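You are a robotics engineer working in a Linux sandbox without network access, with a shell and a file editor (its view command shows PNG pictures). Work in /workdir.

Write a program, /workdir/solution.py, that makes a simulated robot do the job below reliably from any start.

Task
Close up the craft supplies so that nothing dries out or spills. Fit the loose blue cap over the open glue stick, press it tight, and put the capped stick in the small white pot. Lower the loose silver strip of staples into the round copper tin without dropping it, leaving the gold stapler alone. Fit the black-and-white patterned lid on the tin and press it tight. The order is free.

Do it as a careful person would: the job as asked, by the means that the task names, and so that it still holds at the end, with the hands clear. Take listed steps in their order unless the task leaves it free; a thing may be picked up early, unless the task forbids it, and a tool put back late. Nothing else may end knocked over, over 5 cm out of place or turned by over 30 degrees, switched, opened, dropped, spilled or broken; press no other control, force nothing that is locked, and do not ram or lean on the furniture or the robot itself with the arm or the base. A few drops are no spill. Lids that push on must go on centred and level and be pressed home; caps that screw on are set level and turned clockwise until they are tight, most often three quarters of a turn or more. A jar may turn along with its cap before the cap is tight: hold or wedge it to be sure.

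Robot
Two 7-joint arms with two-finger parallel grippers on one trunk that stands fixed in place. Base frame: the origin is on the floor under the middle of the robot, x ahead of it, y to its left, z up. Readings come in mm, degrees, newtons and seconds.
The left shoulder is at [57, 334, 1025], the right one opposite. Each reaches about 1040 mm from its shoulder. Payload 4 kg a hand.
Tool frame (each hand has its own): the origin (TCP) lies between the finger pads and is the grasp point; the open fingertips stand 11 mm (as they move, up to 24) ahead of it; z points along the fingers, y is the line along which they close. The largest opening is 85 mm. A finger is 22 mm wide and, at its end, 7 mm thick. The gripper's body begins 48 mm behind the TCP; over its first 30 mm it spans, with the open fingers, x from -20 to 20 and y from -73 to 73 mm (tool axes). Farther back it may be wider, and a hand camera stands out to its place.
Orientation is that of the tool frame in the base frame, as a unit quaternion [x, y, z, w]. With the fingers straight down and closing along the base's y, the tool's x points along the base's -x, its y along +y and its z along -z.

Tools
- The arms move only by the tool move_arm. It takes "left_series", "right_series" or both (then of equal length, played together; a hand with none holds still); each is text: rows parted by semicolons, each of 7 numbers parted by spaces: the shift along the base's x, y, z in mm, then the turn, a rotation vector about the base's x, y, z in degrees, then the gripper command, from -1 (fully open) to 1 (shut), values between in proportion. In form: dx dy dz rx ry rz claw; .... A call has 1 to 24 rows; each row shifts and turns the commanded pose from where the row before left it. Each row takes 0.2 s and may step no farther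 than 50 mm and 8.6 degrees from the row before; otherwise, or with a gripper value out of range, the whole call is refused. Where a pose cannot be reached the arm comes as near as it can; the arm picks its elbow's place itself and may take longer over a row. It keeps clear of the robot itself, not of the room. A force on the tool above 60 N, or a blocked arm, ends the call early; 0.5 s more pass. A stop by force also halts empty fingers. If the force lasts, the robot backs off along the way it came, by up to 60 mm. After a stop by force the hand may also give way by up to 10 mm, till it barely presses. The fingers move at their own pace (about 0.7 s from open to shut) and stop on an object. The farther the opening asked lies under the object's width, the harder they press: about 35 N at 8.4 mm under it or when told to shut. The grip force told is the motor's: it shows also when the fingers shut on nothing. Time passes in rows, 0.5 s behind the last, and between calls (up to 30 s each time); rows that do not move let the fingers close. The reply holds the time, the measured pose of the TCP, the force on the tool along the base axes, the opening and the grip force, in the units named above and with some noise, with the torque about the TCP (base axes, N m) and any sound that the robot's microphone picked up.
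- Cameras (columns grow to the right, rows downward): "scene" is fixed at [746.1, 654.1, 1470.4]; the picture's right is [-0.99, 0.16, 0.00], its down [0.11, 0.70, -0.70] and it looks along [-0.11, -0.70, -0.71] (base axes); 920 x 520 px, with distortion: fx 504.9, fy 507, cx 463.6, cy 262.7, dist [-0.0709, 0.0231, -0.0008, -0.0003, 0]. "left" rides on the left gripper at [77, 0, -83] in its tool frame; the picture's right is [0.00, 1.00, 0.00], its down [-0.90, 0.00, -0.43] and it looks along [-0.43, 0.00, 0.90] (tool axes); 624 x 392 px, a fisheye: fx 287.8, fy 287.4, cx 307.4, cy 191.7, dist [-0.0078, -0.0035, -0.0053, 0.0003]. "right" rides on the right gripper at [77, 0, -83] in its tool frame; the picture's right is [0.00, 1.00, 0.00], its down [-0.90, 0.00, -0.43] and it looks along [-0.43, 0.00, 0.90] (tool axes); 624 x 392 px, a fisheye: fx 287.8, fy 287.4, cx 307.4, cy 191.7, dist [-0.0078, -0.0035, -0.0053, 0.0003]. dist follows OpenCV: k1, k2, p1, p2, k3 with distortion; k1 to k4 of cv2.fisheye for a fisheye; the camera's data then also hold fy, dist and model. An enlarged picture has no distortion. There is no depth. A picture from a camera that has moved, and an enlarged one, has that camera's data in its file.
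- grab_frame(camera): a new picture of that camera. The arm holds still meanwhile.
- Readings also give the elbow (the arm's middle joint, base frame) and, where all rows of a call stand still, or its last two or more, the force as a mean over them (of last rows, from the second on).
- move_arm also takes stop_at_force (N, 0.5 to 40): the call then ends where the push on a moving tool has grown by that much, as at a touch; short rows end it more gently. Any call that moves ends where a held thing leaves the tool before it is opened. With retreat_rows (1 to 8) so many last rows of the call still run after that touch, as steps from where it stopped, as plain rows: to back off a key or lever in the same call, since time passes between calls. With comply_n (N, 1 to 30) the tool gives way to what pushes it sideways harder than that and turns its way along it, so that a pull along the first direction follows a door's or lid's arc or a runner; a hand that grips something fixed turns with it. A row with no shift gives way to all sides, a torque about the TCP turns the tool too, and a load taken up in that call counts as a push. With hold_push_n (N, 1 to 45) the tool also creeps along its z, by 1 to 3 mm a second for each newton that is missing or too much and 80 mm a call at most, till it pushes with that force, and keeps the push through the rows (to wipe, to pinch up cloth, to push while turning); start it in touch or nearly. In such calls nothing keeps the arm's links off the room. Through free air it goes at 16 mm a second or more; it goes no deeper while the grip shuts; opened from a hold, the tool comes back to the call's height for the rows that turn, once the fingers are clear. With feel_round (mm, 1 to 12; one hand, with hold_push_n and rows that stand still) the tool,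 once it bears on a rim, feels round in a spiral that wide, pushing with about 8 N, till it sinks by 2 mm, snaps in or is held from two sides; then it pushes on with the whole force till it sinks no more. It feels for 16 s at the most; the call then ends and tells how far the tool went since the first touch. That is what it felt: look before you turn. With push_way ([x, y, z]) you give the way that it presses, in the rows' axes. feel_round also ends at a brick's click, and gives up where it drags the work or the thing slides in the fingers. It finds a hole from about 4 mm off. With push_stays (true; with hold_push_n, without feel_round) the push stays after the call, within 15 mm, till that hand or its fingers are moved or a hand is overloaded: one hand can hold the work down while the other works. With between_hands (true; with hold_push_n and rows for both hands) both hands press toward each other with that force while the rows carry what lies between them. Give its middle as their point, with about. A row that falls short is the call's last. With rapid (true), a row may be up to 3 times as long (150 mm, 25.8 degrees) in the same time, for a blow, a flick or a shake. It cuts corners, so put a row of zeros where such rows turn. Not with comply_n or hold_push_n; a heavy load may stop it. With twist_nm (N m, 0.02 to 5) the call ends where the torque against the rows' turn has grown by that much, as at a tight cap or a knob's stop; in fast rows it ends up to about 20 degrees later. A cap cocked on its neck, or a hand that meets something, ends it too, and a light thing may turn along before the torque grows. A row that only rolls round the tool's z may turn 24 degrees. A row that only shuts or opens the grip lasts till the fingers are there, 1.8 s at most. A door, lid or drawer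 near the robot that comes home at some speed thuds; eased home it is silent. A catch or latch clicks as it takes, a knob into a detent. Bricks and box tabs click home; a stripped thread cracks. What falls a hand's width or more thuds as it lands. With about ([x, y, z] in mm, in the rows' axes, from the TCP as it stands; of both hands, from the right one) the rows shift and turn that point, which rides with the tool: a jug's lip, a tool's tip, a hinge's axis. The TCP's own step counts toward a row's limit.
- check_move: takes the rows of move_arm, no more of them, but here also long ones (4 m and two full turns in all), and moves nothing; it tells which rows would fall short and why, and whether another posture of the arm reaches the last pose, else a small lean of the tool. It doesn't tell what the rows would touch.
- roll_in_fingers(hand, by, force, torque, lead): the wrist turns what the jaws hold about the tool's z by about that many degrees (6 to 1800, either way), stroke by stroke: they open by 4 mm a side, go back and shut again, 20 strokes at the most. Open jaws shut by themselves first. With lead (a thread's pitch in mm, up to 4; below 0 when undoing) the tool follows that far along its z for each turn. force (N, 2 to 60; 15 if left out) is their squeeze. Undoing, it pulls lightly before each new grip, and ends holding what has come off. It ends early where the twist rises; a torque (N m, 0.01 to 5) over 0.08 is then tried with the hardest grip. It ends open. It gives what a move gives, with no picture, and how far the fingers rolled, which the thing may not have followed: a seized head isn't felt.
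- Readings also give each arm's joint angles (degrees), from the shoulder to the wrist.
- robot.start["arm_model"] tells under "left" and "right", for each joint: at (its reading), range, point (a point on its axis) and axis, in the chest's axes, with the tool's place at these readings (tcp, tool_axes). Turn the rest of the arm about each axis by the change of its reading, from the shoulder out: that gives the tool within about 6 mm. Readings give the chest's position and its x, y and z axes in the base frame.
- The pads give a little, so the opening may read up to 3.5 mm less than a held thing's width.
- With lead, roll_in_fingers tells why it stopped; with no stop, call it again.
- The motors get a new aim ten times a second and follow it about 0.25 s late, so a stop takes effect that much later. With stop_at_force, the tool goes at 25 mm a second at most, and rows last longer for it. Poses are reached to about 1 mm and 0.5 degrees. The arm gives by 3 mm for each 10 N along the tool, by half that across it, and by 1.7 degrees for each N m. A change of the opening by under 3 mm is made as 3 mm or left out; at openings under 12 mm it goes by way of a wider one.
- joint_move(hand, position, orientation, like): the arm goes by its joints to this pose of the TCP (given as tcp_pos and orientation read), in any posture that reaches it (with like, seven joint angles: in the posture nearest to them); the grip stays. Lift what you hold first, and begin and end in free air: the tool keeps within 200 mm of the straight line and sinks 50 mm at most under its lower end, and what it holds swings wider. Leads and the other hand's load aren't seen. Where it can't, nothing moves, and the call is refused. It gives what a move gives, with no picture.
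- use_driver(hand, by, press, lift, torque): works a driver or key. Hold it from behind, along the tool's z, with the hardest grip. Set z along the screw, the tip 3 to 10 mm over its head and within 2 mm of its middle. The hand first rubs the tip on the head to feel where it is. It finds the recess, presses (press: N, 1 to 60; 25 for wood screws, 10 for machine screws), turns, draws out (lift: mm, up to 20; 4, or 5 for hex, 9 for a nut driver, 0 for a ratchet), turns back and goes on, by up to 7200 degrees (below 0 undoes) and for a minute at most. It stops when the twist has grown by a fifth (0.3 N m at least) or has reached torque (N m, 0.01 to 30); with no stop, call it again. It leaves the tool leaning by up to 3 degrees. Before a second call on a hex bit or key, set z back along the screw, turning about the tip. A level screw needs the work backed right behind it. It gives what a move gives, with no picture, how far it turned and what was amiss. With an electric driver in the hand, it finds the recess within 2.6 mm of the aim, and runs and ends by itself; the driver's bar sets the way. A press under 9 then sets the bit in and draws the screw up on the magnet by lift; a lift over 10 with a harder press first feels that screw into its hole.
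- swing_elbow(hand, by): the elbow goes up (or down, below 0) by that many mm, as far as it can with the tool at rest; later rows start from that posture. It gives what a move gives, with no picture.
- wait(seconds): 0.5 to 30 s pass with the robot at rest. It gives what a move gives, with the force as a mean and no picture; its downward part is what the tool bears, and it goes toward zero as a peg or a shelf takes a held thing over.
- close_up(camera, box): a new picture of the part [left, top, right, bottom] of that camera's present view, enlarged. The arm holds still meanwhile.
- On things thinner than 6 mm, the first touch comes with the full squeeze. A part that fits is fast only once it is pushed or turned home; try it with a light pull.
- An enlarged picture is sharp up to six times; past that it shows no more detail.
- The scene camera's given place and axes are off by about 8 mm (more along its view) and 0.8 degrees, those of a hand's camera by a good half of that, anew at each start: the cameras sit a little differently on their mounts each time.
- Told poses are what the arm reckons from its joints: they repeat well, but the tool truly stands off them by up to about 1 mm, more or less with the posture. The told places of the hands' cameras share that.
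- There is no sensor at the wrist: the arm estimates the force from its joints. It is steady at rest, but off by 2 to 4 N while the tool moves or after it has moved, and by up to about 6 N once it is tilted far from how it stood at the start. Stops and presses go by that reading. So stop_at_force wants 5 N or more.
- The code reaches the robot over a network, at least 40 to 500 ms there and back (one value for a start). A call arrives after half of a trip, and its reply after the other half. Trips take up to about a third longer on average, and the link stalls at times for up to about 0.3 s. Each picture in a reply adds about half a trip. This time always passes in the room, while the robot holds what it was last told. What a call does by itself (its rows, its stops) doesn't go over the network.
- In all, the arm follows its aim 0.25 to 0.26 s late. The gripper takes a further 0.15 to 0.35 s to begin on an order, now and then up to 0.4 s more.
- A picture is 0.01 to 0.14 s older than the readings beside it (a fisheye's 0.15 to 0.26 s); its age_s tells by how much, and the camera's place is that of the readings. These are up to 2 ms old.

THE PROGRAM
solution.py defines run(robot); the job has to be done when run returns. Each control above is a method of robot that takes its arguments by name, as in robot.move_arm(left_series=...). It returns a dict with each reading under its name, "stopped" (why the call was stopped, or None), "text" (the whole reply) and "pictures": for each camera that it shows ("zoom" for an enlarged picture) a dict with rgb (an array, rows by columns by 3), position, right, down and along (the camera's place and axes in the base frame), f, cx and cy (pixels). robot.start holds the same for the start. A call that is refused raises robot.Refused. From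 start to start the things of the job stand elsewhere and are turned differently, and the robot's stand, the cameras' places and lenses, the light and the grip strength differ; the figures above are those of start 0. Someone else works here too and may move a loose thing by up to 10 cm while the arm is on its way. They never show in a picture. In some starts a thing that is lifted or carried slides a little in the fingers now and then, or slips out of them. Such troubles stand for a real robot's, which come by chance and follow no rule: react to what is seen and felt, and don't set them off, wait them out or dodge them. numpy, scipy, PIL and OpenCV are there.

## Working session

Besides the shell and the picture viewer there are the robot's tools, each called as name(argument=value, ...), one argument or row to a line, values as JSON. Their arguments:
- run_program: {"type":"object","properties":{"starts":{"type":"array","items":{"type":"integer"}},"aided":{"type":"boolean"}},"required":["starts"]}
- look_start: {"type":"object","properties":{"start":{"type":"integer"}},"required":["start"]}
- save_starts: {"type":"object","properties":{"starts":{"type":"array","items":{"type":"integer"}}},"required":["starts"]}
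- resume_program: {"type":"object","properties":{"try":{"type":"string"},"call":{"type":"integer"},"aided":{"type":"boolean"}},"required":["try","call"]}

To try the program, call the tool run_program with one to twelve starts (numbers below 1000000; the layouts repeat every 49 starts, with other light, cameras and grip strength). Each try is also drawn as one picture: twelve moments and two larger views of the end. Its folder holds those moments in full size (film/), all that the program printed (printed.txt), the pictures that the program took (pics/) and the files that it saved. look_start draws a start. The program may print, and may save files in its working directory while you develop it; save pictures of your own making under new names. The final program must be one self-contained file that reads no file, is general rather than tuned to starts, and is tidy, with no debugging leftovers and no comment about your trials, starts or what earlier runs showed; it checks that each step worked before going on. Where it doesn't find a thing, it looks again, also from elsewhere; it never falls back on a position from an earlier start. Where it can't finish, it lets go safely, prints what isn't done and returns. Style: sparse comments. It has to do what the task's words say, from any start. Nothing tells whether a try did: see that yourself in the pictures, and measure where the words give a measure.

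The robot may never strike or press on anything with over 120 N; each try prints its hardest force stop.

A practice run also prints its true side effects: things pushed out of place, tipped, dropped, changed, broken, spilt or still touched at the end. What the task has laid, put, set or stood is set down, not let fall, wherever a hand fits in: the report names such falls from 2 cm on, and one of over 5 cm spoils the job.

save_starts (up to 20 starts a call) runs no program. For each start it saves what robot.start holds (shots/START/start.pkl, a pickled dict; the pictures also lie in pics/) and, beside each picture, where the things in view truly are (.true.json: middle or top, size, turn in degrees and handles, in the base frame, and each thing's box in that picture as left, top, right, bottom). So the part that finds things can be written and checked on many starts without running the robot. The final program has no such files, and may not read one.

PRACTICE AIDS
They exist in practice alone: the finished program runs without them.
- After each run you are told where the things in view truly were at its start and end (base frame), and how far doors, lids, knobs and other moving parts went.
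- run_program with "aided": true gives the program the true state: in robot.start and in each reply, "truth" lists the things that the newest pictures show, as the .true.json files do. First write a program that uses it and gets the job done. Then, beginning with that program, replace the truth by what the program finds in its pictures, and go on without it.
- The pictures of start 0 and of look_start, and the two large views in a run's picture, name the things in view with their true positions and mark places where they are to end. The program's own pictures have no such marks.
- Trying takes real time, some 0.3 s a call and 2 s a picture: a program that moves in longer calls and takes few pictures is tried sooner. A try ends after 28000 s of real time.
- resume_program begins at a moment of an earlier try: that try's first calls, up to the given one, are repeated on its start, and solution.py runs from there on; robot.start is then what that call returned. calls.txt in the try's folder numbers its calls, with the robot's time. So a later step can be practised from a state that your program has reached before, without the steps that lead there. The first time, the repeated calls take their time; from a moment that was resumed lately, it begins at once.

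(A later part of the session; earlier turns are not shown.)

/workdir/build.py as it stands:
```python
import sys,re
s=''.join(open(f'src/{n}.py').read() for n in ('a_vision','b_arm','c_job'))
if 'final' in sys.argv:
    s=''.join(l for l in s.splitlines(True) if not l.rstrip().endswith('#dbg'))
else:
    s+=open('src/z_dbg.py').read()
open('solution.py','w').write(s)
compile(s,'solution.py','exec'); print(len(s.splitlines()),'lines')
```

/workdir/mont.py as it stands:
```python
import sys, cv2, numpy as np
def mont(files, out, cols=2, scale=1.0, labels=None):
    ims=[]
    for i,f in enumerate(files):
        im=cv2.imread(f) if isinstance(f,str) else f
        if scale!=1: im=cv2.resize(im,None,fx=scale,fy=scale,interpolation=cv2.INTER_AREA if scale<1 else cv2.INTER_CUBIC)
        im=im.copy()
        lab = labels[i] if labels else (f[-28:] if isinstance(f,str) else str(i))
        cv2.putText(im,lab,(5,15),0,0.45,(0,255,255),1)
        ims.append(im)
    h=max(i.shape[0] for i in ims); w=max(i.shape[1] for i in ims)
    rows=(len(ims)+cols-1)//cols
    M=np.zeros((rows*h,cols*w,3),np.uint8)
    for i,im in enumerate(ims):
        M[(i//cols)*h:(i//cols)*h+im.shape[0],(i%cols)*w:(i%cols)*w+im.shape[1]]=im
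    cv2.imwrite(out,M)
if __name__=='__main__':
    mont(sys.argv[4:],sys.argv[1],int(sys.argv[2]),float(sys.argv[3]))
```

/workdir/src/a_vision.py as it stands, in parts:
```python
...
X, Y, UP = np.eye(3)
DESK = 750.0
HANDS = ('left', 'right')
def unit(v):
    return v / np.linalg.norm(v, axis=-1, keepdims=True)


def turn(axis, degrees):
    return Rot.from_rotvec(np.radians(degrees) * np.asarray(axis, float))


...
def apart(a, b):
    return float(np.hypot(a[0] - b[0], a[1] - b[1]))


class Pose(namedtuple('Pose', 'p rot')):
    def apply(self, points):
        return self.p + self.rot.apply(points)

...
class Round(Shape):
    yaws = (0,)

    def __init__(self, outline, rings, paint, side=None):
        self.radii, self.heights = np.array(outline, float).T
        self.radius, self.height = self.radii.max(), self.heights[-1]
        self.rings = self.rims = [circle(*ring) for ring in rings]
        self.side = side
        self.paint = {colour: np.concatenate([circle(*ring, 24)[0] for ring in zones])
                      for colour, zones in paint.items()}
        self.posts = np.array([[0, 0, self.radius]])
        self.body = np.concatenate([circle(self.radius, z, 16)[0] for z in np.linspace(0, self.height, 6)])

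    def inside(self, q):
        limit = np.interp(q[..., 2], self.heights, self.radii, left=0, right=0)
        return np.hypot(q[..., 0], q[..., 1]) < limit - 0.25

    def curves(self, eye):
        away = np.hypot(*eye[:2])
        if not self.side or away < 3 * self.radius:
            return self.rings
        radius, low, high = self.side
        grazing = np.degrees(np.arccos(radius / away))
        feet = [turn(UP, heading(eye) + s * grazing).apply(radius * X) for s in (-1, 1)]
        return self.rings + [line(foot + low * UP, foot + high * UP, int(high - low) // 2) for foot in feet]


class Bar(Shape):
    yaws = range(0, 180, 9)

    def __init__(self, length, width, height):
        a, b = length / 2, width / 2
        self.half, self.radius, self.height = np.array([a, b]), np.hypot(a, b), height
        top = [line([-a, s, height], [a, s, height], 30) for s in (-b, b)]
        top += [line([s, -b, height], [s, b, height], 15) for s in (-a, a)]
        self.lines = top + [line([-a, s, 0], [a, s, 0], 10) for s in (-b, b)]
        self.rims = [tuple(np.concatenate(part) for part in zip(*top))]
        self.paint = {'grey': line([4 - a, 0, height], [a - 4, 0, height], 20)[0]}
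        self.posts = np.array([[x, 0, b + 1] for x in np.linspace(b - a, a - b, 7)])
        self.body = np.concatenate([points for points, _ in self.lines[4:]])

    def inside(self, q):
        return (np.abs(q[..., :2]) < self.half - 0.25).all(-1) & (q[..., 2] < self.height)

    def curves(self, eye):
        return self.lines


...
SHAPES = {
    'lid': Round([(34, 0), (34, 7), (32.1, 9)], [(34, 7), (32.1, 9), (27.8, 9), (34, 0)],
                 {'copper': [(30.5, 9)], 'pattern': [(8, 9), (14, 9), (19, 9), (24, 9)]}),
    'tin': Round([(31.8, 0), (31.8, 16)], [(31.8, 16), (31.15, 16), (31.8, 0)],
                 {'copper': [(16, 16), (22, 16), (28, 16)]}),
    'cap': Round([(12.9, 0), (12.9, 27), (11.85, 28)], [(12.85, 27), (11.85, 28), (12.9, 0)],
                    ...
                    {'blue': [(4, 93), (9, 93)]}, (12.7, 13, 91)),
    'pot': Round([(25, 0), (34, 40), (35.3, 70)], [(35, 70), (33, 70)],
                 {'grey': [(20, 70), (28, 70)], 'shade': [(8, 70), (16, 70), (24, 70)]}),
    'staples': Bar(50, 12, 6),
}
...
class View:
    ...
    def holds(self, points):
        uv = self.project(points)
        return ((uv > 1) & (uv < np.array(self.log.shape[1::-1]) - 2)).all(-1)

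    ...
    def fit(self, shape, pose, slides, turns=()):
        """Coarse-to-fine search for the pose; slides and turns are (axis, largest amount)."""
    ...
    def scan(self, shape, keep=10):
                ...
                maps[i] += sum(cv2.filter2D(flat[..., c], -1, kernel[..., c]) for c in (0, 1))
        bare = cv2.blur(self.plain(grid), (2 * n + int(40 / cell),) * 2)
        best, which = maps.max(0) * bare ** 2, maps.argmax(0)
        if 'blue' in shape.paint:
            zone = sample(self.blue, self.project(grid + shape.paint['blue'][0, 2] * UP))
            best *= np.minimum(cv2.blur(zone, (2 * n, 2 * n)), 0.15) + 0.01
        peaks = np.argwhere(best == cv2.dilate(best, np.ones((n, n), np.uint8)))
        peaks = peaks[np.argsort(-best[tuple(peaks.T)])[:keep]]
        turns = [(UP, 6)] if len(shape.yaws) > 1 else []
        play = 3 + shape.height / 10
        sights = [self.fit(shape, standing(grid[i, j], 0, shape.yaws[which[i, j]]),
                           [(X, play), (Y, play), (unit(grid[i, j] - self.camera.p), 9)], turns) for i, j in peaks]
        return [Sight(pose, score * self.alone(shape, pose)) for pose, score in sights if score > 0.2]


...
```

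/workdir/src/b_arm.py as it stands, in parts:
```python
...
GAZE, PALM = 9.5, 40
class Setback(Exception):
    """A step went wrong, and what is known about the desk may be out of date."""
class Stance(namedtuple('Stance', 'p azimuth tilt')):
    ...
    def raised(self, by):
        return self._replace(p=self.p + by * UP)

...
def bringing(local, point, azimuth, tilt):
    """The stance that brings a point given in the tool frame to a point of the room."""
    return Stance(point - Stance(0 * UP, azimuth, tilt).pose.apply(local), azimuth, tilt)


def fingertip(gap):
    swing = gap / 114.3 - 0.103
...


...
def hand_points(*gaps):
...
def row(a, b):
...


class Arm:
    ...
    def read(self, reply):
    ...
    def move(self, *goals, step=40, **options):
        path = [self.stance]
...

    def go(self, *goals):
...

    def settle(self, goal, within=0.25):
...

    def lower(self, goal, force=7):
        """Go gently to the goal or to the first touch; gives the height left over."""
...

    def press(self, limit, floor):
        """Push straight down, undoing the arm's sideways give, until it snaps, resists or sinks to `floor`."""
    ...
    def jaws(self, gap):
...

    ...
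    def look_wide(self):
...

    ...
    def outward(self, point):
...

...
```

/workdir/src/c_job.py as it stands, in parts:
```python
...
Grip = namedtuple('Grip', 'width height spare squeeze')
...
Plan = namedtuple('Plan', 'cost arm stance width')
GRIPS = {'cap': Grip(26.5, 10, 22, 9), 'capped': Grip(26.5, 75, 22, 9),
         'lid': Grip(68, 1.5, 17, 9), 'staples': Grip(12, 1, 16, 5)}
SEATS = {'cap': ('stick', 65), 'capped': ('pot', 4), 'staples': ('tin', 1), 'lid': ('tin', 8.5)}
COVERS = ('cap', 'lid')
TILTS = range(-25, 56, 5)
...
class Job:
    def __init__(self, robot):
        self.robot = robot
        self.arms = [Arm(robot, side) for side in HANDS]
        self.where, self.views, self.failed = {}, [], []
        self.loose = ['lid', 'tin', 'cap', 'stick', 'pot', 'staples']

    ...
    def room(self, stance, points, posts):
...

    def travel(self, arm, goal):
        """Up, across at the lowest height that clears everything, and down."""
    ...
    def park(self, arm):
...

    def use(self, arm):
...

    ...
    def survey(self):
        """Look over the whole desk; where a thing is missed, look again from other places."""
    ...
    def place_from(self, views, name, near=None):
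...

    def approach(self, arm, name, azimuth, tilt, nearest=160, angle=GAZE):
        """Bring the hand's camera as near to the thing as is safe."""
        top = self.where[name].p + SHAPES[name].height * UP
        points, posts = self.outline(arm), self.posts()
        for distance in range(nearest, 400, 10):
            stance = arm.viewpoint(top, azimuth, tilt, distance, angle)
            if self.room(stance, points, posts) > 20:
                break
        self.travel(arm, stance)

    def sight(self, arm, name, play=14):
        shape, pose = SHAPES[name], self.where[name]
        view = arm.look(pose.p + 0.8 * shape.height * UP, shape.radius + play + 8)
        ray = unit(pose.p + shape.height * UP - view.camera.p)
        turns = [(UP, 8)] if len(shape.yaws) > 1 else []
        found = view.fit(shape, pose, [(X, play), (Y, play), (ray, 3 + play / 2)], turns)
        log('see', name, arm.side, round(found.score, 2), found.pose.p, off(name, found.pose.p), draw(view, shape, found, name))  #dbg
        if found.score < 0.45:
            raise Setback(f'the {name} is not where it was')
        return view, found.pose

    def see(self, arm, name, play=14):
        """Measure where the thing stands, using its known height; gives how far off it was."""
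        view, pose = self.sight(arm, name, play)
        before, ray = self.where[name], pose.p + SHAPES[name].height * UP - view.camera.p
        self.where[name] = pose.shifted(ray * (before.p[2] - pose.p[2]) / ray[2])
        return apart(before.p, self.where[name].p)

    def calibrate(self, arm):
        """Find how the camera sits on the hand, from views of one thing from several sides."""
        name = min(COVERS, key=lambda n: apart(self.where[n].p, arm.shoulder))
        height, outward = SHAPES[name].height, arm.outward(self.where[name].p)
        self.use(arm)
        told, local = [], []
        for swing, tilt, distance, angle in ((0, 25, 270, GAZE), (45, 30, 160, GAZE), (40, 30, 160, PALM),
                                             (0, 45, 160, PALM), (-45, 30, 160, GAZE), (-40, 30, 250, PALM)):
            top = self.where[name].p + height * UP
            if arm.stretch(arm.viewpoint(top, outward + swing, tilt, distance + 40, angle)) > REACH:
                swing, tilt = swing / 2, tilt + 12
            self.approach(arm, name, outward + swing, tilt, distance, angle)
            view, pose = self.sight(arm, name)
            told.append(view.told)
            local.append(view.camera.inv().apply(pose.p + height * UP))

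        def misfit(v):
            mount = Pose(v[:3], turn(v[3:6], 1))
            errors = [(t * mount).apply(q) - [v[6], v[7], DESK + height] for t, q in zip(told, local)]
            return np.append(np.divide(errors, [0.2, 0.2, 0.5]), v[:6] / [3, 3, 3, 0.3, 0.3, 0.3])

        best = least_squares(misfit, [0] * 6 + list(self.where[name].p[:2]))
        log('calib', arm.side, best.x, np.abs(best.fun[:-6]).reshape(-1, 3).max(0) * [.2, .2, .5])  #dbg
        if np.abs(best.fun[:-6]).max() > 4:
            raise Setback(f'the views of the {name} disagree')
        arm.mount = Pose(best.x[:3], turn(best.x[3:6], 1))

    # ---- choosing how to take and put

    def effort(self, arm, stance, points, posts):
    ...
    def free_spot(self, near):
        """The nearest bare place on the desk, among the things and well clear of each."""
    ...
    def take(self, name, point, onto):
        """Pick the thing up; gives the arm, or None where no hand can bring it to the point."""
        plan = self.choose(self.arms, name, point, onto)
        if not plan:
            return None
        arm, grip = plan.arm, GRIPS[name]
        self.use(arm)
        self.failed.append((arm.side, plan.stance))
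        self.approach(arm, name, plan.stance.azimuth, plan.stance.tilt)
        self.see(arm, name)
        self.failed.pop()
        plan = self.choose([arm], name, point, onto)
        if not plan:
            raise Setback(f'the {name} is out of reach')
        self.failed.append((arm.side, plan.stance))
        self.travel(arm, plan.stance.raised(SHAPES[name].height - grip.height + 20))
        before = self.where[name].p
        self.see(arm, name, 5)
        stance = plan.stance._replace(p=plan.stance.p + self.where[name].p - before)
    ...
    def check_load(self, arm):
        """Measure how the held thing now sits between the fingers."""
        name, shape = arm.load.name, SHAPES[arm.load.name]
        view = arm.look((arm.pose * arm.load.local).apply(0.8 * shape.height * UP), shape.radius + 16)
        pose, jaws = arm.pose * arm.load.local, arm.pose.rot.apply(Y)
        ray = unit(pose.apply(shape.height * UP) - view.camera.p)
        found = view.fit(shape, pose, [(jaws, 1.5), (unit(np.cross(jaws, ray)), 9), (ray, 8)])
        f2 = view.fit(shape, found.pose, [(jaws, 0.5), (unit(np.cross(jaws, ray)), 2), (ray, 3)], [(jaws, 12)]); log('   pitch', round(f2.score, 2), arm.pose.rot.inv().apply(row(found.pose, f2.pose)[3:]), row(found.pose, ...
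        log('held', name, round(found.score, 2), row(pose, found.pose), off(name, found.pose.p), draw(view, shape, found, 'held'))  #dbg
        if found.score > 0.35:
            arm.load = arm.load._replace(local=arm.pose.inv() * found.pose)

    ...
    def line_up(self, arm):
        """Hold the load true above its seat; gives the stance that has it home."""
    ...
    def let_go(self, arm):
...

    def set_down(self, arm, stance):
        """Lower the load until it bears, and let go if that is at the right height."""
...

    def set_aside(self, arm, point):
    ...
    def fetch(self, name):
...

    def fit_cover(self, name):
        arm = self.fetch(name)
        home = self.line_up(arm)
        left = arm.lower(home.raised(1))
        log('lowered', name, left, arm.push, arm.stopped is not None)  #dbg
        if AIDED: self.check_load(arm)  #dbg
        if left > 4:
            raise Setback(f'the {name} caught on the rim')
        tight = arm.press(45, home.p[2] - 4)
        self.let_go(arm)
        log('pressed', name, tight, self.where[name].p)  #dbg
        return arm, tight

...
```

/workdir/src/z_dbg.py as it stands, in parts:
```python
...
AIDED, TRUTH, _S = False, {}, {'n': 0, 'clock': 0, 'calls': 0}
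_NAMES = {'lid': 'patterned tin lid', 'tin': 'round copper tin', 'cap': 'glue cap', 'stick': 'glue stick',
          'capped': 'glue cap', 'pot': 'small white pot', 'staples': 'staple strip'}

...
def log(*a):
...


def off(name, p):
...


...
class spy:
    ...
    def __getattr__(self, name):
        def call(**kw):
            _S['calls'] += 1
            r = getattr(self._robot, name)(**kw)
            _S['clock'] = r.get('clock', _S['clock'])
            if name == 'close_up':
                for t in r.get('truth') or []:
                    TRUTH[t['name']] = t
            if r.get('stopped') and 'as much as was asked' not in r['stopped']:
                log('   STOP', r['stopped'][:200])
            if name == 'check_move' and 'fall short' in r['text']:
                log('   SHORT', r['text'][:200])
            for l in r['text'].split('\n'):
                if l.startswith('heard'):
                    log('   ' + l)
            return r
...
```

run_program(
  starts=[0,3],
  aided=true,
)

```text
start 0: the program crashed; ended at 299 s after 216 calls; force stops 0; side effects: staples is still touched; picture: runs/012_start0/film.png
truly, at the start (base frame, mm): glue stick middle [807.0, 57.0, 790.0], turned 172.0 degrees; white cup top [822.0, 153.0, 754.0], turned 167.0 degrees; staple strip middle [784.0, -3.0, 753.0], turned 85.0 degrees; copper tin top [907.0, 279.0, 751.0], turned 64.0 degrees; round copper tin middle [907.0, 279.0, 758.0], turned 64.0 degrees; patterned tin lid middle [710.0, 261.0, 754.0], turned -90.0 degrees
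truly, at the end (base frame, mm): glue stick middle [823.0, 154.0, 794.0], turned 179.0 degrees; white cup top [822.0, 153.0, 754.0], turned 167.0 degrees; staple strip middle [908.0, 278.0, 757.0], turned -3.0 degrees; copper tin top [907.0, 279.0, 751.0], turned 64.0 degrees; round copper tin middle [907.0, 279.0, 758.0], turned 64.0 degrees; small white pot middle [822.0, 153.0, 785.0], turned 167.0 degrees; glue cap middle [823.0, 154.0, 833.0], turned -64.0 degrees; curl of backing paper middle [1016.0, 162.0, 753.0], its own corners [[1045.0, 172.0, 750.0], [997.0, 135.0, 750.0], [997.0, 135.0, 756.0], [1045.0, 172.0, 756.0]], 77% lying open; pen cap middle [949.0, 440.0, 756.0], turned -88.0 degrees; patterned tin lid middle [710.0, 261.0, 754.0], turned -90.0 degrees; black journal pen middle [947.0, 494.0, 755.0], turned -88.0 degrees; bead page marker middle [1042.0, 79.0, 755.0], turned to 0.4 degrees (shut -100.0, open 100.0); wide lime tape roll middle [1131.0, 391.0, 766.0], turned 67.0 degrees; bead page marker middle [1043.0, 62.0, 755.0], turned to 0.4 degrees (shut -100.0, open 100.0); meadow sticker photo middle [1016.0, 523.0, 751.0], turned -90.0 degrees; torn length of washi tape middle [1124.0, 106.0, 767.0], its own corners [[1131.0, 136.0, 755.0], [1149.0, 115.0, 755.0], [1148.0, 115.0, 778.0], [1131.0, 136.0, 778.0]], 19% lying open
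truly, parts that move: bead page marker turns from -100 (shut) to 100 (open) degrees: 0.4 at the start, 0.4 to 0.4 on the way, 0.4 at the end; bead page marker turns from -100 (shut) to 100 (open) degrees: 0.4 at the start, 0.4 to 0.4 on the way, 0.4 at the end; squared page turns from 0 (shut) to 180 (open) degrees: 180 at the start, 180 to 180 on the way, 180 at the end; journal front cover turns from 0 (shut) to 180 (open) degrees: 180 at the start, 180 to 180 on the way, 180 at the end
Traceback (most recent call last):
  File "solution.py", line 927, in run
    step()
    ~~~~^^
  File "solution.py", line 899, in tin_staples
    self.set_down(arm, self.line_up(arm))
    ~~~~~~~~~~~~~^^^^^^^^^^^^^^^^^^^^^^^^
  File "solution.py", line 843, in set_down
    raise Setback(f'the {arm.load.name} did not come to rest where it should')
<run_path>.Setback: the staples did not come to rest where it should

start 3: the program crashed; ended at 245 s after 158 calls; force stops 0; side effects: glue stick/cap is still touched; picture: runs/012_start3/film.png
truly, at the start (base frame, mm): glue stick middle [656.0, -253.0, 790.0], turned -6.0 degrees; white cup top [713.0, 56.0, 754.0], turned -6.0 degrees; staple strip middle [588.0, 182.0, 753.0], turned -39.0 degrees; copper tin top [791.0, 284.0, 751.0], turned 0.0 degrees; round copper tin middle [791.0, 284.0, 758.0], turned 0.0 degrees; glue cap middle [730.0, -140.0, 764.0], turned -90.0 degrees; small white pot middle [713.0, 56.0, 785.0], turned -6.0 degrees; patterned tin lid middle [691.0, 190.0, 754.0], turned -90.0 degrees
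truly, at the end (base frame, mm): glue stick middle [657.0, -253.0, 790.0], turned -5.0 degrees; white cup top [713.0, 56.0, 754.0], turned -6.0 degrees; staple strip middle [617.0, 100.0, 753.0], turned -41.0 degrees; copper tin top [791.0, 284.0, 751.0], turned 0.0 degrees; round copper tin middle [791.0, 284.0, 758.0], turned 0.0 degrees; glue cap middle [713.0, 57.0, 820.0], turned -72.0 degrees; small white pot middle [713.0, 56.0, 785.0], turned -6.0 degrees; patterned tin lid middle [691.0, 190.0, 754.0], turned -90.0 degrees; bead page marker middle [943.0, 113.0, 755.0], turned to 0.4 degrees (shut -100.0, open 100.0); bead page marker middle [942.0, 129.0, 755.0], turned to 0.4 degrees (shut -100.0, open 100.0); curl of backing paper middle [916.0, 212.0, 753.0], its own corners [[945.0, 222.0, 750.0], [897.0, 185.0, 750.0], [897.0, 185.0, 756.0], [945.0, 222.0, 756.0]], 77% lying open; wide script tape roll middle [925.0, -101.0, 770.0], turned -121.0 degrees; small kraft tape roll middle [960.0, -73.0, 756.0], turned -168.0 degrees; double-sided tape roll middle [888.0, -188.0, 754.0], turned 177.0 degrees; torn length of washi tape middle [1024.0, 157.0, 767.0], its own corners [[1031.0, 187.0, 755.0], [1048.0, 165.0, 755.0], [1048.0, 165.0, 778.0], [1031.0, 187.0, 778.0]], 19% lying open; playground photo middle [961.0, -158.0, 751.0], its own corners [[899.0, -130.0, 751.0], [913.0, -206.0, 751.0], [1023.0, -185.0, 751.0], [1009.0, -110.0, 751.0]], 100% lying open
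truly, parts that move: bead page marker turns from -100 (shut) to 100 (open) degrees: 0.4 at the start, 0.4 to 0.4 on the way, 0.4 at the end; bead page marker turns from -100 (shut) to 100 (open) degrees: 0.4 at the start, 0.4 to 0.4 on the way, 0.4 at the end; squared page turns from 0 (shut) to 180 (open) degrees: 180 at the start, 180 to 180 on the way, 180 at the end; journal front cover turns from 0 (shut) to 180 (open) degrees: 180 at the start, 180 to 180 on the way, 180 at the end
Traceback (most recent call last):
  File "solution.py", line 927, in run
    step()
    ~~~~^^
  File "solution.py", line 892, in pot_stick
    self.set_down(arm, self.line_up(arm))
    ~~~~~~~~~~~~~^^^^^^^^^^^^^^^^^^^^^^^^
  File "solution.py", line 843, in set_down
    raise Setback(f'the {arm.load.name} did not come to rest where it should')
<run_path>.Setback: the capped did not come to rest where it should
```

```bash
cd /workdir && for d in runs/012_*; do echo $d; grep calib $d/log.txt; sed -n '/=====/,$p' $d/log.txt | cut -c1-170; done
```

```text
runs/012_start0
42 75s calib left [ -4.3   -1.94   0.32   0.21   0.11   0.3  709.86 259.91] [0.24 0.17 0.36]
62 104s calib right [   2.62   -2.72    2.89    0.04   -0.14    0.35  829.28 -190.08] [0.76 0.28 0.94]
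78 126s ===== cap_stick
78 126s plan cap right 1.28 <[ 827. -189.  786.] az10 t35> 26.50 <[800.  54. 851.] az27 t35>
82 141s see cap right 0.98 [ 829.44 -189.96  750.28] err[-0.6  0. ] tilt0 z[750.0, 778.0]
82 141s plan cap right 1.28 <[ 823. -191.  786.] az10 t35> 26.50 <[800.  54. 851.] az27 t35>
86 144s see cap right 0.99 [ 829.18 -190.05  750.26] err[-0.8 -0. ] tilt0 z[750.0, 778.0]
93 153s grasp cap 26.40 [-0.33 -0.11  0.06]
98 158s see stick right 0.86 [806.02  56.65 751.28] err[-1.  -0.3] tilt0 z[750.0, 831.0]
102 162s    pitch 0.96 [ 0.   1.2 -0. ] [0.5  0.26 0.27]
102 162s held cap 0.96 [-0.11  1.23  0.34  0.    0.    0.  ] err[-0.9  0. ] tilt0 z[846.0, 874.0]
103 164s lined cap [-0.24  0.04 -0.06 -0.07  0.28 -0.09]
105 165s    pitch 0.97 [-0.    1.19  0.  ] [0.52 0.26 0.27]
105 165s held cap 0.96 [ 0.16 -0.58  0.01  0.    0.    0.  ] err[-0.5 -0.5] tilt0 z[834.0, 862.0]
105 165s    seat err[-0.5 -0.1] tilt0 z[750.0, 831.0]
106 167s lowered cap 0.84 0.40 False
108 168s    pitch 0.97 [ 0.    1.39 -0.  ] [0.6  0.3  0.27]
108 168s held cap 0.97 [-0.24  0.23  0.06  0.    0.    0.  ] err[-0.5  0.6] tilt0 z[816.0, 845.0]
109 169s   press [ 0.4   0.3  -0.1   0.16 -0.19  0.02] 3.00 26.40 False
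110 170s   press [ 0.1   0.3  -0.2   0.22 -0.43  0.03] 4.20 26.40 False
111 171s   press [ 0.2   0.5  -0.2   0.05 -0.36  0.11] 6.80 26.40 False
112 172s   press [ 0.4   0.5  -0.2   0.15  0.15  0.18] 8.80 26.40 False
113 173s   press [ 0.7   0.4  -0.4   0.12 -0.05 -0.35] 11.30 26.40 False
114 174s   press [ 0.3   0.3  -0.5   0.31 -0.37 -0.32] 12.40 26.40 False
115 174s   press [ 0.4   0.4  -0.6   0.07 -0.24  0.36] 15.20 26.40 False
116 175s   press [ 0.6   0.7  -0.8  -0.03 -0.34 -0.06] 16.70 26.40 False
117 176s    heard: snap
117 176s   press [ 0.2   0.6  -1.9   0.13 -0.08  0.03] 17.60 26.40 True
121 182s pressed cap True [806.24  55.83 815.02]
121 182s ===== pot_stick
121 182s plan capped left 1.37 <[801.  58. 851.] az-20 t30> 26.50 <[818. 156. 855.] az-13 t30>
127 192s see capped left 0.97 [806.91  54.92 750.55] err[-0.1 -1.1] tilt0 z[815.0, 843.0]
127 192s plan capped left 1.37 <[802.  57. 851.] az-20 t30> 26.50 <[818. 156. 855.] az-13 t30>
131 195s see capped left 1.00 [806.52  54.73 750.  ] err[-0.5 -1.3] tilt0 z[815.0, 843.0]
140 206s grasp capped 26.10 [-0.28 -0.22 -0.05]
145 212s see pot left 0.96 [822.26 151.95 749.35] err[ 0.3 -1. ] tilt0 z[750.0, 820.0]
149 217s    pitch 0.94 [-0.    0.38  0.  ] [ 0.6  -0.13  0.11]
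149 217s held capped 0.92 [-0.21 -1.22 -0.2   0.    0.    0.  ] err[-0.1 -1. ] tilt1 z[899.0, 927.0]
151 219s lined capped [-0.15  0.02  0.5  -0.02 -0.2  -0.17]
153 220s    pitch 0.92 [-0.    0.32  0.  ] [ 0.46 -0.1  -0.1 ]
153 220s held capped 0.90 [0.1  0.03 0.39 0.   0.   0.  ] err[-0.8 -1.1] tilt1 z[888.0, 917.0]
153 220s    seat err[ 0. -1.] tilt0 z[750.0, 820.0]
154 225s down capped -0.20 True
160 233s see capped left 1.00 [822.25 153.2  754.8 ] err[-0.8 -0.8] tilt0 z[819.0, 847.0]
160 233s ===== tin_staples
160 233s plan staples left 4.21 <[777.  -8. 775.] az-6 t25> 50 <[717.  49. 775.] az-23 t25>
164 238s see staples left 0.72 [783.24  -3.87 751.49] err[-0.8 -0.9] tilt0 z[750.0, 756.0]
164 238s plan staples left 4.42 <[781.  -4. 775.] az-5 t25> 50 <[717.  49. 775.] az-23 t25>
165 238s    SHORT left hand would fall short: row 1, 2, 3 (row 1: joint 7 at its end (1 is at the shoulder); short by 11.0 mm and 0.0 degrees; another posture of the arm 
165 238s plan staples left 4.63 <[780.  -4. 775.] az-5 t30> 50 <[715.  50. 775.] az-23 t30>
169 241s see staples left 0.85 [784.31  -3.3  754.88] err[ 0.3 -0.3] tilt0 z[750.0, 756.0]
178 251s grasp staples 50.20 [ 0.71 -0.51  0.79]
181 258s down staples -0.00 True
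184 262s plan staples left 9.83 <[713.  47. 777.] az7 t35> 12 <[903. 279. 778.] az-3 t35>
188 267s see staples left 0.95 [714.12  46.7  756.01] err[-3.9 -1.3] tilt0 z[750.0, 756.0]
188 267s plan staples left 9.84 <[710.  46. 777.] az7 t35> 12 <[903. 279. 778.] az-3 t35>
192 270s see staples left 0.89 [718.59  47.   754.9 ] err[ 0.6 -1. ] tilt0 z[750.0, 756.0]
201 281s grasp staples 12.50 [0.15 0.09 0.37]
206 288s see tin left 1.00 [906.31 277.76 750.98] err[-0.7 -1.2] tilt0 z[750.0, 766.0]
210 292s    pitch 0.93 [ 0.    2.38 -0.  ] [0.13 0.04 0.55]
210 292s held staples 0.91 [-0.94  0.06  3.48  0.    0.    0.  ] err[-1.  -0.6] tilt0 z[780.0, 786.0]
213 296s lined staples [ 0.37  0.06 -0.41  0.02  0.32  0.06]
215 297s    pitch 0.94 [ 0.  2. -0.] [0.1  0.03 0.55]
215 297s held staples 0.93 [ 0.35 -0.62 -2.7   0.    0.    0.  ] err[-0.7 -0.9] tilt0 z[765.0, 772.0]
215 297s    seat err[-0.3 -1.3] tilt0 z[750.0, 766.0]
216 299s down staples 6.49 True
runs/012_start3
42 84s calib left [  2.4   -2.54   0.94  -0.3   -0.09   0.1  690.86 188.46] [0.33 0.06 0.51]
62 116s calib right [   3.8    -0.52    2.     -0.16   -0.06    0.72  728.97 -140.  ] [0.59 0.36 1.23]
78 139s ===== cap_stick
78 139s plan cap right 0.04 <[ 728. -137.  786.] az16 t25> 26.50 <[ 651. -253.  851.] az7 t25>
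82 154s see cap right 0.99 [ 729.45 -140.05  750.  ] err[-0.6 -0.1] tilt0 z[750.0, 778.0]
82 154s plan cap right 0.04 <[ 726. -141.  786.] az16 t25> 26.50 <[ 651. -253.  851.] az7 t25>
86 157s see cap right 1.00 [ 728.9  -140.11  750.29] err[-1.1 -0.1] tilt0 z[750.0, 778.0]
96 170s grasp cap 26.60 [ 0.56 -0.41  0.35]
101 177s see stick right 0.83 [ 654.77 -253.33  751.78] err[-1.2 -0.3] tilt0 z[750.0, 831.0]
105 182s    pitch 0.99 [-0.   -0.16  0.  ] [-0.06 -0.01  0.  ]
105 182s held cap 0.99 [ 0.3  -0.48  0.36  0.    0.    0.  ] err[-1.2  0.5] tilt0 z[846.0, 874.0]
110 187s lined cap [-0.81  0.2  -0.03  0.24 -0.17 -0.01]
112 189s    pitch 1.00 [-0.   -0.16  0.  ] [-0.06 -0.01  0.  ]
112 189s held cap 1.00 [-0.12  0.42  0.02  0.    0.    0.  ] err[-1.3  0.5] tilt0 z[833.0, 862.0]
112 189s    seat err[-0.7 -0.2] tilt0 z[750.0, 831.0]
113 191s lowered cap 0.77 2.40 True
115 192s    pitch 0.98 [-0.    0.46  0.  ] [0.28 0.   0.26]
115 192s held cap 0.99 [-0.09 -0.23 -0.2   0.    0.    0.  ] err[-1.   0.5] tilt0 z[816.0, 845.0]
116 194s   press [ 0.5   0.2  -0.2  -0.13  0.24 -0.03] 5.00 26.60 False
117 195s   press [ 0.5   0.1  -0.3  -0.1  -0.23 -0.03] 6.70 26.60 False
118 196s   press [ 0.5   0.1  -0.3  -0.18 -0.35 -0.17] 9.60 26.60 False
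119 197s   press [ 0.5  -0.1  -0.5   0.28 -0.34  0.41] 14.70 26.60 False
120 198s   press [ 0.7   0.1  -1.    0.07 -0.33 -0.23] 17.60 26.60 False
121 199s   press [ 1.    0.1  -3.1   0.17  0.26 -0.31] 15.70 26.60 False
122 200s   press [ 0.4   0.   -4.5  -0.02 -0.11  0.11] 17.90 26.60 False
123 201s   press [ 0.3  -0.1  -6.    0.08 -0.22  0.24] 18.10 26.30 False
127 207s pressed cap False [ 655.28 -253.05  810.87]
127 207s ===== pot_stick
127 207s plan capped right 0.98 <[ 652. -253.  851.] az7 t25> 26.50 <[709.  55. 855.] az31 t25>
131 210s see capped right 0.94 [ 656.26 -253.56  752.14] err[-0.7 -0.6] tilt0 z[816.0, 844.0]
131 210s plan capped right 0.98 <[ 653. -254.  851.] az7 t25> 26.50 <[709.  55. 855.] az31 t25>
135 213s see capped right 0.99 [ 656.05 -253.2   752.18] err[-0.9 -0.2] tilt0 z[816.0, 844.0]
145 226s grasp capped 26.60 [0.12 0.26 0.05]
150 232s see pot right 0.91 [712.33  56.44 749.6 ] err[-0.7  0.4] tilt0 z[750.0, 820.0]
154 237s    pitch 0.85 [-0.   -0.55  0.  ] [-0.71 -0.42  0.09]
154 237s held capped 0.86 [0.19 1.43 2.   0.   0.   0.  ] err[-0.7  0.4] tilt1 z[900.0, 929.0]
155 239s lined capped [-0.37  0.42  0.3   0.03 -0.12 -0.25]
157 240s    pitch 0.84 [-0.   -4.29  0.  ] [-6.04 -3.5  -0.5 ]
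157 240s held capped 0.85 [-0.23  0.24 -0.19  0.    0.    0.  ] err[-1.1  0.8] tilt1 z[888.0, 916.0]
157 240s    seat err[-0.8  0.4] tilt0 z[750.0, 820.0]
158 245s down capped -13.30 False
```

```bash
cd /workdir/runs/012_start0 && python3 ../../mont.py ../../tmp/m.png 3 0.9 v164_staples.jpg v169_staples.jpg v188_staples.jpg v192_staples.jpg v206_tin.jpg v210_held.jpg; cat pics/210_zoom.json; cat pics/215_zoom.json; tail -5 calls.txt
```

```text
212 294.6 s move_arm
213 295.5 s move_arm
214 296.6 s wait
215 296.8 s close_up
216 298.8 s move_armcat: pics/210_zoom.json: No such file or directory
cat: pics/215_zoom.json: No such file or directory
```

View /workdir/tmp/m.png

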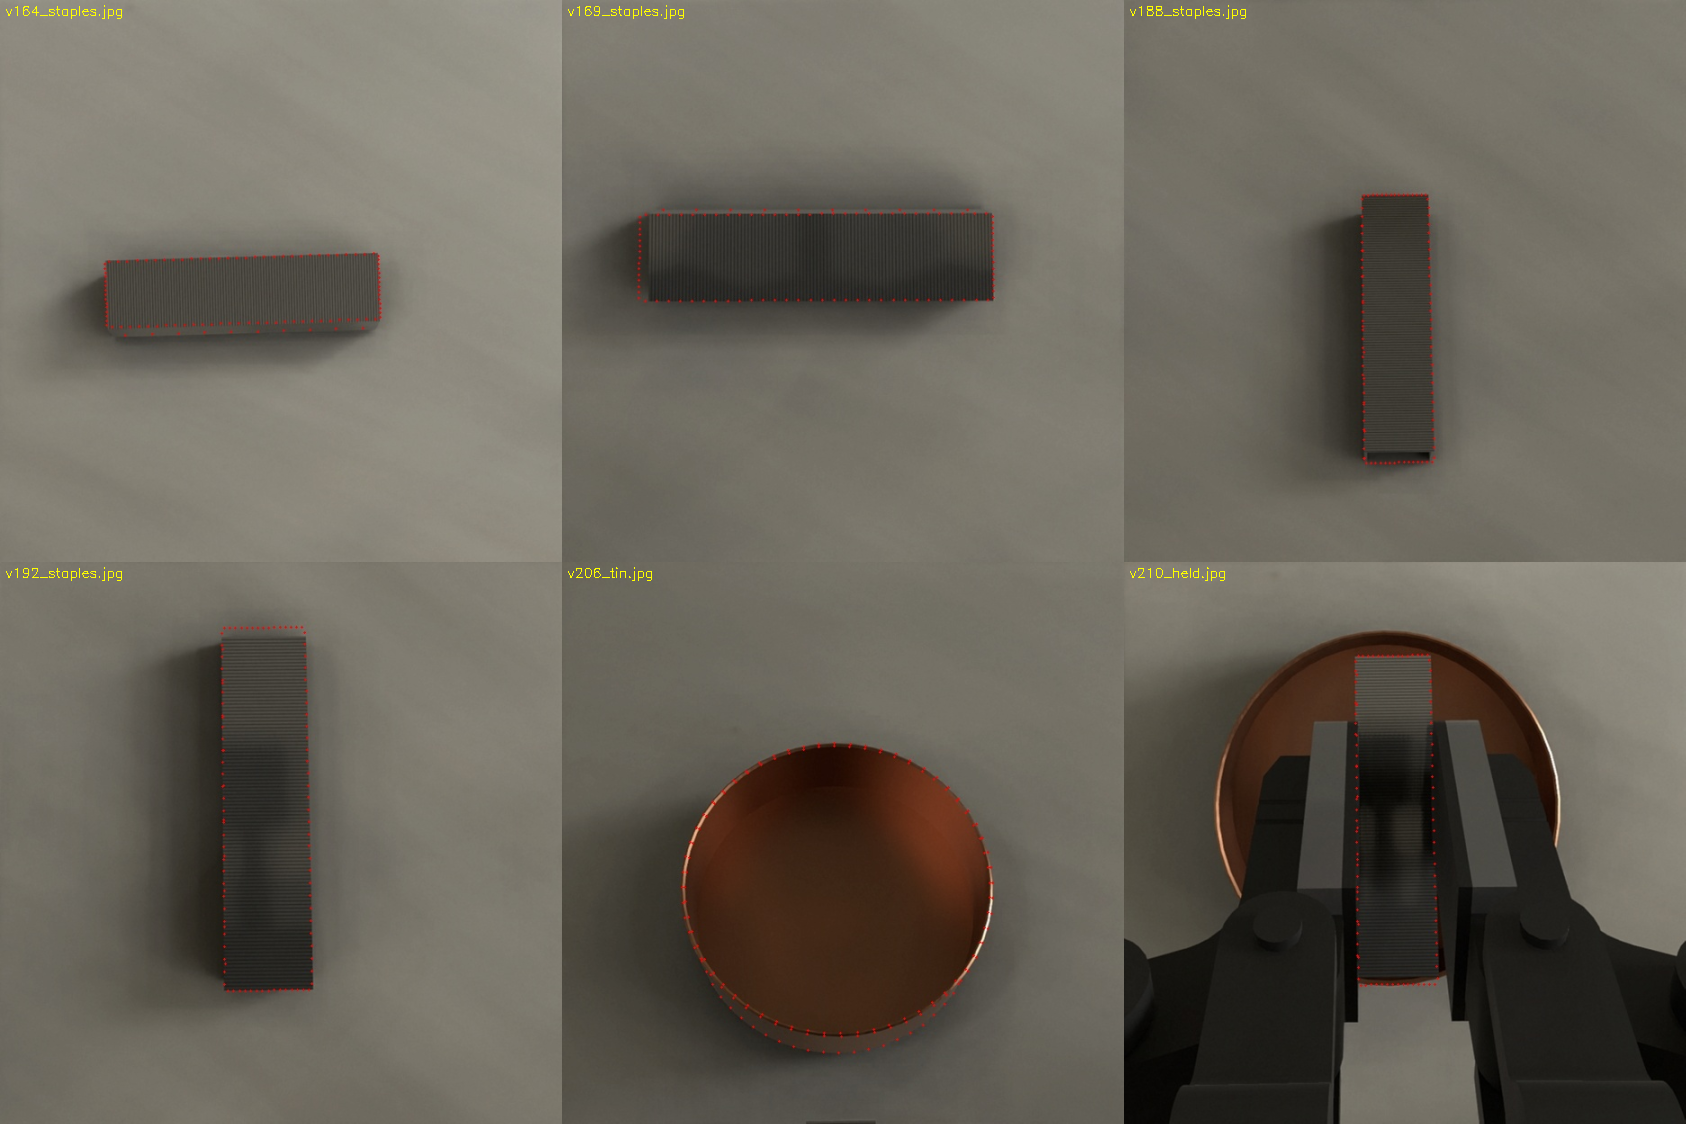

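```bash
cd /workdir && python3 - <<'E'
s=open('src/a_vision.py').read()
s=s.replace("Bar(50, 12, 6)","Bar(50, 12.6, 6.3)")
s=s.replace("""    'pot': Round(""","""    'closed': Round([(31.8, 0), (31.8, 8.4), (34, 8.5), (34, 15.5), (32.1, 17.5)],
                    [(34, 15.5), (32.1, 17.5), (27.8, 17.5), (34, 8.5)],
                    {'copper': [(30.5, 17.5)], 'pattern': [(8, 17.5), (14, 17.5), (19, 17.5), (24, 17.5)]}),
    'pot': Round(""")
open('src/a_vision.py','w').write(s)

s=open('src/c_job.py').read()
s=s.replace("'staples': Grip(12, 1, 16, 5)","'staples': Grip(12.6, 1, 16, 5)")
s=s.replace("'staples': ('tin', 1)","'staples': ('tin', 3.5)")
s=s.replace("COVERS = ('cap', 'lid')","COVERS = {'cap': 'capped', 'lid': 'closed'}")
s=s.replace("""    def approach(self, arm, name, azimuth, tilt, nearest=160, angle=GAZE):""","""    def review(self, arm, name):
        \"\"\"Look at a thing and its neighbours from well above, and follow any that were moved.\"\"\"
        point = self.where[name].p
        tilt = np.clip((apart(point, arm.shoulder) - 450) / 12, 15, 45)
        self.approach(arm, name, arm.outward(point), tilt, 370, GAZE + 8)
        view = arm.look_wide()
        for other in self.loose:
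            shape, pose = SHAPES[other], self.where[other]
            if view.holds(pose.apply(shape.body)).all():
                found = view.fit(shape, pose, [(X, 12), (Y, 12)], shape.turns)
                log('review', other, round(found.score, 2), off(other, found.pose.p)) if found.score < 0.7 else 0  #dbg
                if found.score > 0.5:
                    self.where[other] = found.pose
                elif not self.place_from([view], other, pose.p) and other == name:
                    raise Setback(f'the {name} is not where it was')

    def approach(self, arm, name, azimuth, tilt, nearest=160, angle=GAZE, above=20):""")
s=s.replace("""            if self.room(stance, points, posts) > 20:
                break
        self.travel(arm, stance)""","""            if self.room(stance, points, posts) > 20 and self.room(stance, points, posts[:0]) > above:
                break
        self.travel(arm, stance)""")
s=s.replace("""        turns = [(UP, 8)] if len(shape.yaws) > 1 else []
        found = view.fit(shape, pose, [(X, play), (Y, play), (ray, 3 + play / 2)], turns)""","""        found = view.fit(shape, pose, [(X, play), (Y, play), (ray, rise)], shape.turns)""")
s=s.replace("def sight(self, arm, name, play=14):","def sight(self, arm, name, play, rise):")
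s=s.replace("view, pose = self.sight(arm, name, play)","view, pose = self.sight(arm, name, play, 3)")
s=s.replace("def see(self, arm, name, play=14):","def see(self, arm, name, play=10):")
s=s.replace("""        for swing, tilt, distance, angle in ((0, 25, 270, GAZE), (45, 30, 160, GAZE), (40, 30, 160, PALM),
                                             (0, 45, 160, PALM), (-45, 30, 160, GAZE), (-40, 30, 250, PALM)):""","""        for swing, tilt, distance, angle in ((0, 25, 300, GAZE), (45, 30, 200, GAZE), (40, 30, 200, PALM),
                                             (0, 45, 200, PALM), (-45, 30, 200, GAZE), (-40, 30, 200, PALM)):""")
s=s.replace("""            self.approach(arm, name, outward + swing, tilt, distance, angle)
            view, pose = self.sight(arm, name)""","""            self.approach(arm, name, outward + swing, tilt, distance, angle, 100)
            view, pose = self.sight(arm, name, 14, 10)""")
s=s.replace("""        arm.mount = Pose(best.x[:3], turn(best.x[3:6], 1))
""","""        arm.mount = Pose(best.x[:3], turn(best.x[3:6], 1))
        self.calibrated.append(arm)
""")
s=s.replace("self.where, self.views, self.failed = {}, [], []","self.where, self.views, self.failed, self.calibrated = {}, [], [], []")
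s=s.replace("""        arm, grip = plan.arm, GRIPS[name]
        self.use(arm)
        self.failed.append""","""        arm, grip = plan.arm, GRIPS[name]
        self.use(arm)
        if onto and apart(point, self.where[name].p) > 130:
            self.review(arm, onto)
        self.review(arm, name)
        self.failed.append""")
s=s.replace("""        found = view.fit(shape, pose, [(jaws, 1.5), (unit(np.cross(jaws, ray)), 9), (ray, 8)])
""","""        found = view.fit(shape, pose, [(jaws, 2), (unit(np.cross(jaws, ray)), 9), (ray, 8)])
""")
a=s.index("    def fit_cover(self, name):")
s=s[:a]+'''    def cover(self, name):
        """Set the cap or the lid loosely on its thing."""
        arm = self.fetch(name)
        home = self.line_up(arm)
        left = arm.lower(home.raised(-10)) - 10
        log('lowered', name, left, arm.push, arm.stopped is not None, row(home.pose, arm.pose))  #dbg
        if AIDED: self.check_load(arm)  #dbg
        if not -4 < left < 6:
            raise Setback(f'the {name} did not go on')
        self.let_go(arm)
        onto, both = SEATS[name][0], COVERS[name]
        del self.where[name]
        self.where[both] = self.where.pop(onto)
        self.loose = [n for n in self.loose if n not in (name, onto)] + [both]

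    def tighten(self, name):
        """Press the middle of the cap or lid with shut fingers until it snaps."""
        top, points, posts = self.where[name].p + SHAPES[name].height * UP, hand_points(0), self.posts([name])
        plans = []
        for arm, tilt, swing in itertools.product(self.arms, range(5, 56, 5), range(-60, 61, 20)):
            stance = bringing([-11, 0, fingertip(0)], top, arm.outward(top) + swing, tilt)
            moved = np.linalg.norm(arm.aim.p - stance.p) / 150
            plans.append(Plan(self.effort(arm, stance, points, posts) + moved, arm, stance, 0))
        cost, arm, stance, _ = min(plans, key=lambda p: p.cost)
        if cost == np.inf:
            raise Setback(f'the {name} is out of reach')
        self.use(arm)
        self.failed.append((arm.side, stance))
        self.approach(arm, name, stance.azimuth, stance.tilt)
        self.see(arm, name)
        stance = stance._replace(p=stance.p + (self.where[name].p - top) * (X + Y))
        arm.jaws(0)
        self.travel(arm, stance.raised(20))
        arm.settle(stance.raised(9), 0.6)
        left = arm.lower(stance.raised(-10), 5) - 10
        log('touch', name, left, arm.push, stance)  #dbg
        tight = left > -4 and arm.press(52, stance.p[2] - 5)
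        log('pressed', name, tight, arm.pose.p - stance.p)  #dbg
        arm.move(stance.raised(25), step=12)
        arm.jaws(85)
        if not tight:
            raise Setback(f'the {name} did not snap shut')
        self.failed.pop()
        if AIDED: self.approach(arm, name, stance.azimuth, stance.tilt); self.see(arm, name)  #dbg

    def stow(self, name):
        """Set the thing down inside its container, and see that it is there."""
        arm = self.fetch(name)
        self.set_down(arm, self.line_up(arm))
        self.approach(arm, name, *arm.stance[1:])
        self.see(arm, name, 15)
        self.loose.remove(name)
        if name == 'staples':
            del self.where[name]

    def prepare(self):
        for arm in self.arms:
            arm.go(arm.stance._replace(p=np.array([480, 300 * np.sign(arm.shoulder[1]), DESK + 330])))
        for arm in self.arms:
            arm.go(arm.stance._replace(azimuth=0))

    def calibrate_hands(self):
        for arm in self.arms[::-1]:
            if arm not in self.calibrated:
                self.calibrate(arm)

    def regroup(self):
        for arm in self.arms:
            if arm.load:
                arm.move(arm.stance.raised(25), step=10)
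                self.set_aside(arm, self.free_spot(arm.pose.p))
            elif arm.pose.p[2] < DESK + 150:
                arm.jaws(min(85, arm.gap + 10))
                arm.move(arm.stance.raised(DESK + 150 - arm.pose.p[2]), step=20)
                arm.jaws(85)
        self.survey()

    def attempt(self, step, *names):
        for tries in range(3):
            log('=====', step.__name__, *names)  #dbg
            try:
                if tries:
                    self.regroup()
                step(*names)
                return True
            except Setback as trouble:
                print(trouble)
                log('!!!!!', trouble)  #dbg
        return False


def run(robot):
    robot = spy(robot)  #dbg
    job = Job(robot)
    job.prepare()
    job.attempt(job.survey) and job.attempt(job.calibrate_hands)
    job.attempt(job.cover, 'cap') and job.attempt(job.tighten, 'capped') and job.attempt(job.stow, 'capped')
    job.attempt(job.stow, 'staples') and job.attempt(job.cover, 'lid') and job.attempt(job.tighten, 'closed')
    for arm in job.arms:
        job.park(arm)
    robot.close_up(camera='scene', box=[0, 0, 60, 60])  #dbg
'''
open('src/c_job.py','w').write(s)

s=open('src/a_vision.py').read()
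s=s.replace("    yaws = (0,)\n","    yaws, turns = (0,), ()\n").replace("    yaws = range(0, 180, 9)\n","    yaws, turns = range(0, 180, 9), [(UP, 8)]\n")
s=s.replace("        turns = [(UP, 6)] if len(shape.yaws) > 1 else []\n","").replace("9)], turns) for i, j in peaks]","9)], shape.turns) for i, j in peaks]")
open('src/a_vision.py','w').write(s)

s=open('src/z_dbg.py').read()
s=s.replace("'capped': 'glue cap',","'capped': 'glue cap', 'closed': 'patterned tin lid',")
s=s.replace("""            if name == 'close_up':
""","""            with open('trace.txt', 'a') as f:
                for h in HANDS:
                    if h + '_series' in kw and name == 'move_arm' or name == 'wait' and r[h + '_tcp_pos'][0] > 470:
                        rows = np.array([x.split() for x in kw[h + '_series'].split(';')], float) if name != 'wait' else np.zeros((0, 7))
                        q = Rot.from_quat(r[h + '_orientation']).as_euler('xyz', degrees=True)
                        print(_S['calls'], h[0], len(rows), rows.sum(0)[:6], r[h + '_tcp_pos'], (q + [180, 0, 0] + 180) % 360 - 180, r[h + '_ft_force'], r[h + '_finger_gap'], r[h + '_gripper_force'], np.round(r[h + '_joint angles']).astype(int), file=f)
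            if name == 'close_up':
""")
open('src/z_dbg.py','w').write(s)
E
python3 build.py
```

```text
1057 lines
```

run_program(
  starts=[3],
  aided=true,
)

```text
start 3: the program ran to its end; ended at 337 s after 222 calls; force stops 0; side effects: none; picture: runs/013_start3/film.png
truly, at the start (base frame, mm): glue stick middle [656.0, -253.0, 790.0], turned -6.0 degrees; white cup top [713.0, 56.0, 754.0], turned -6.0 degrees; staple strip middle [588.0, 182.0, 753.0], turned -39.0 degrees; copper tin top [791.0, 284.0, 751.0], turned 0.0 degrees; round copper tin middle [791.0, 284.0, 758.0], turned 0.0 degrees; glue cap middle [730.0, -140.0, 764.0], turned -90.0 degrees; small white pot middle [713.0, 56.0, 785.0], turned -6.0 degrees; patterned tin lid middle [691.0, 190.0, 754.0], turned -90.0 degrees
truly, at the end (base frame, mm): glue stick middle [656.0, -253.0, 790.0], turned -6.0 degrees; white cup top [713.0, 56.0, 754.0], turned -6.0 degrees; staple strip middle [791.0, 285.0, 757.0], turned -2.0 degrees; copper tin top [791.0, 284.0, 751.0], turned 0.0 degrees; round copper tin middle [791.0, 284.0, 758.0], turned 0.0 degrees
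truly, parts that move: bead page marker turns from -100 (shut) to 100 (open) degrees: 0.4 at the start, 0.4 to 0.4 on the way, 0.4 at the end; bead page marker turns from -100 (shut) to 100 (open) degrees: 0.4 at the start, 0.4 to 0.4 on the way, 0.4 at the end; squared page turns from 0 (shut) to 180 (open) degrees: 180 at the start, 180 to 180 on the way, 180 at the end; journal front cover turns from 0 (shut) to 180 (open) degrees: 180 at the start, 180 to 180 on the way, 180 at the end
the stick is not where it was
the stick is not where it was
the stick is not where it was
```

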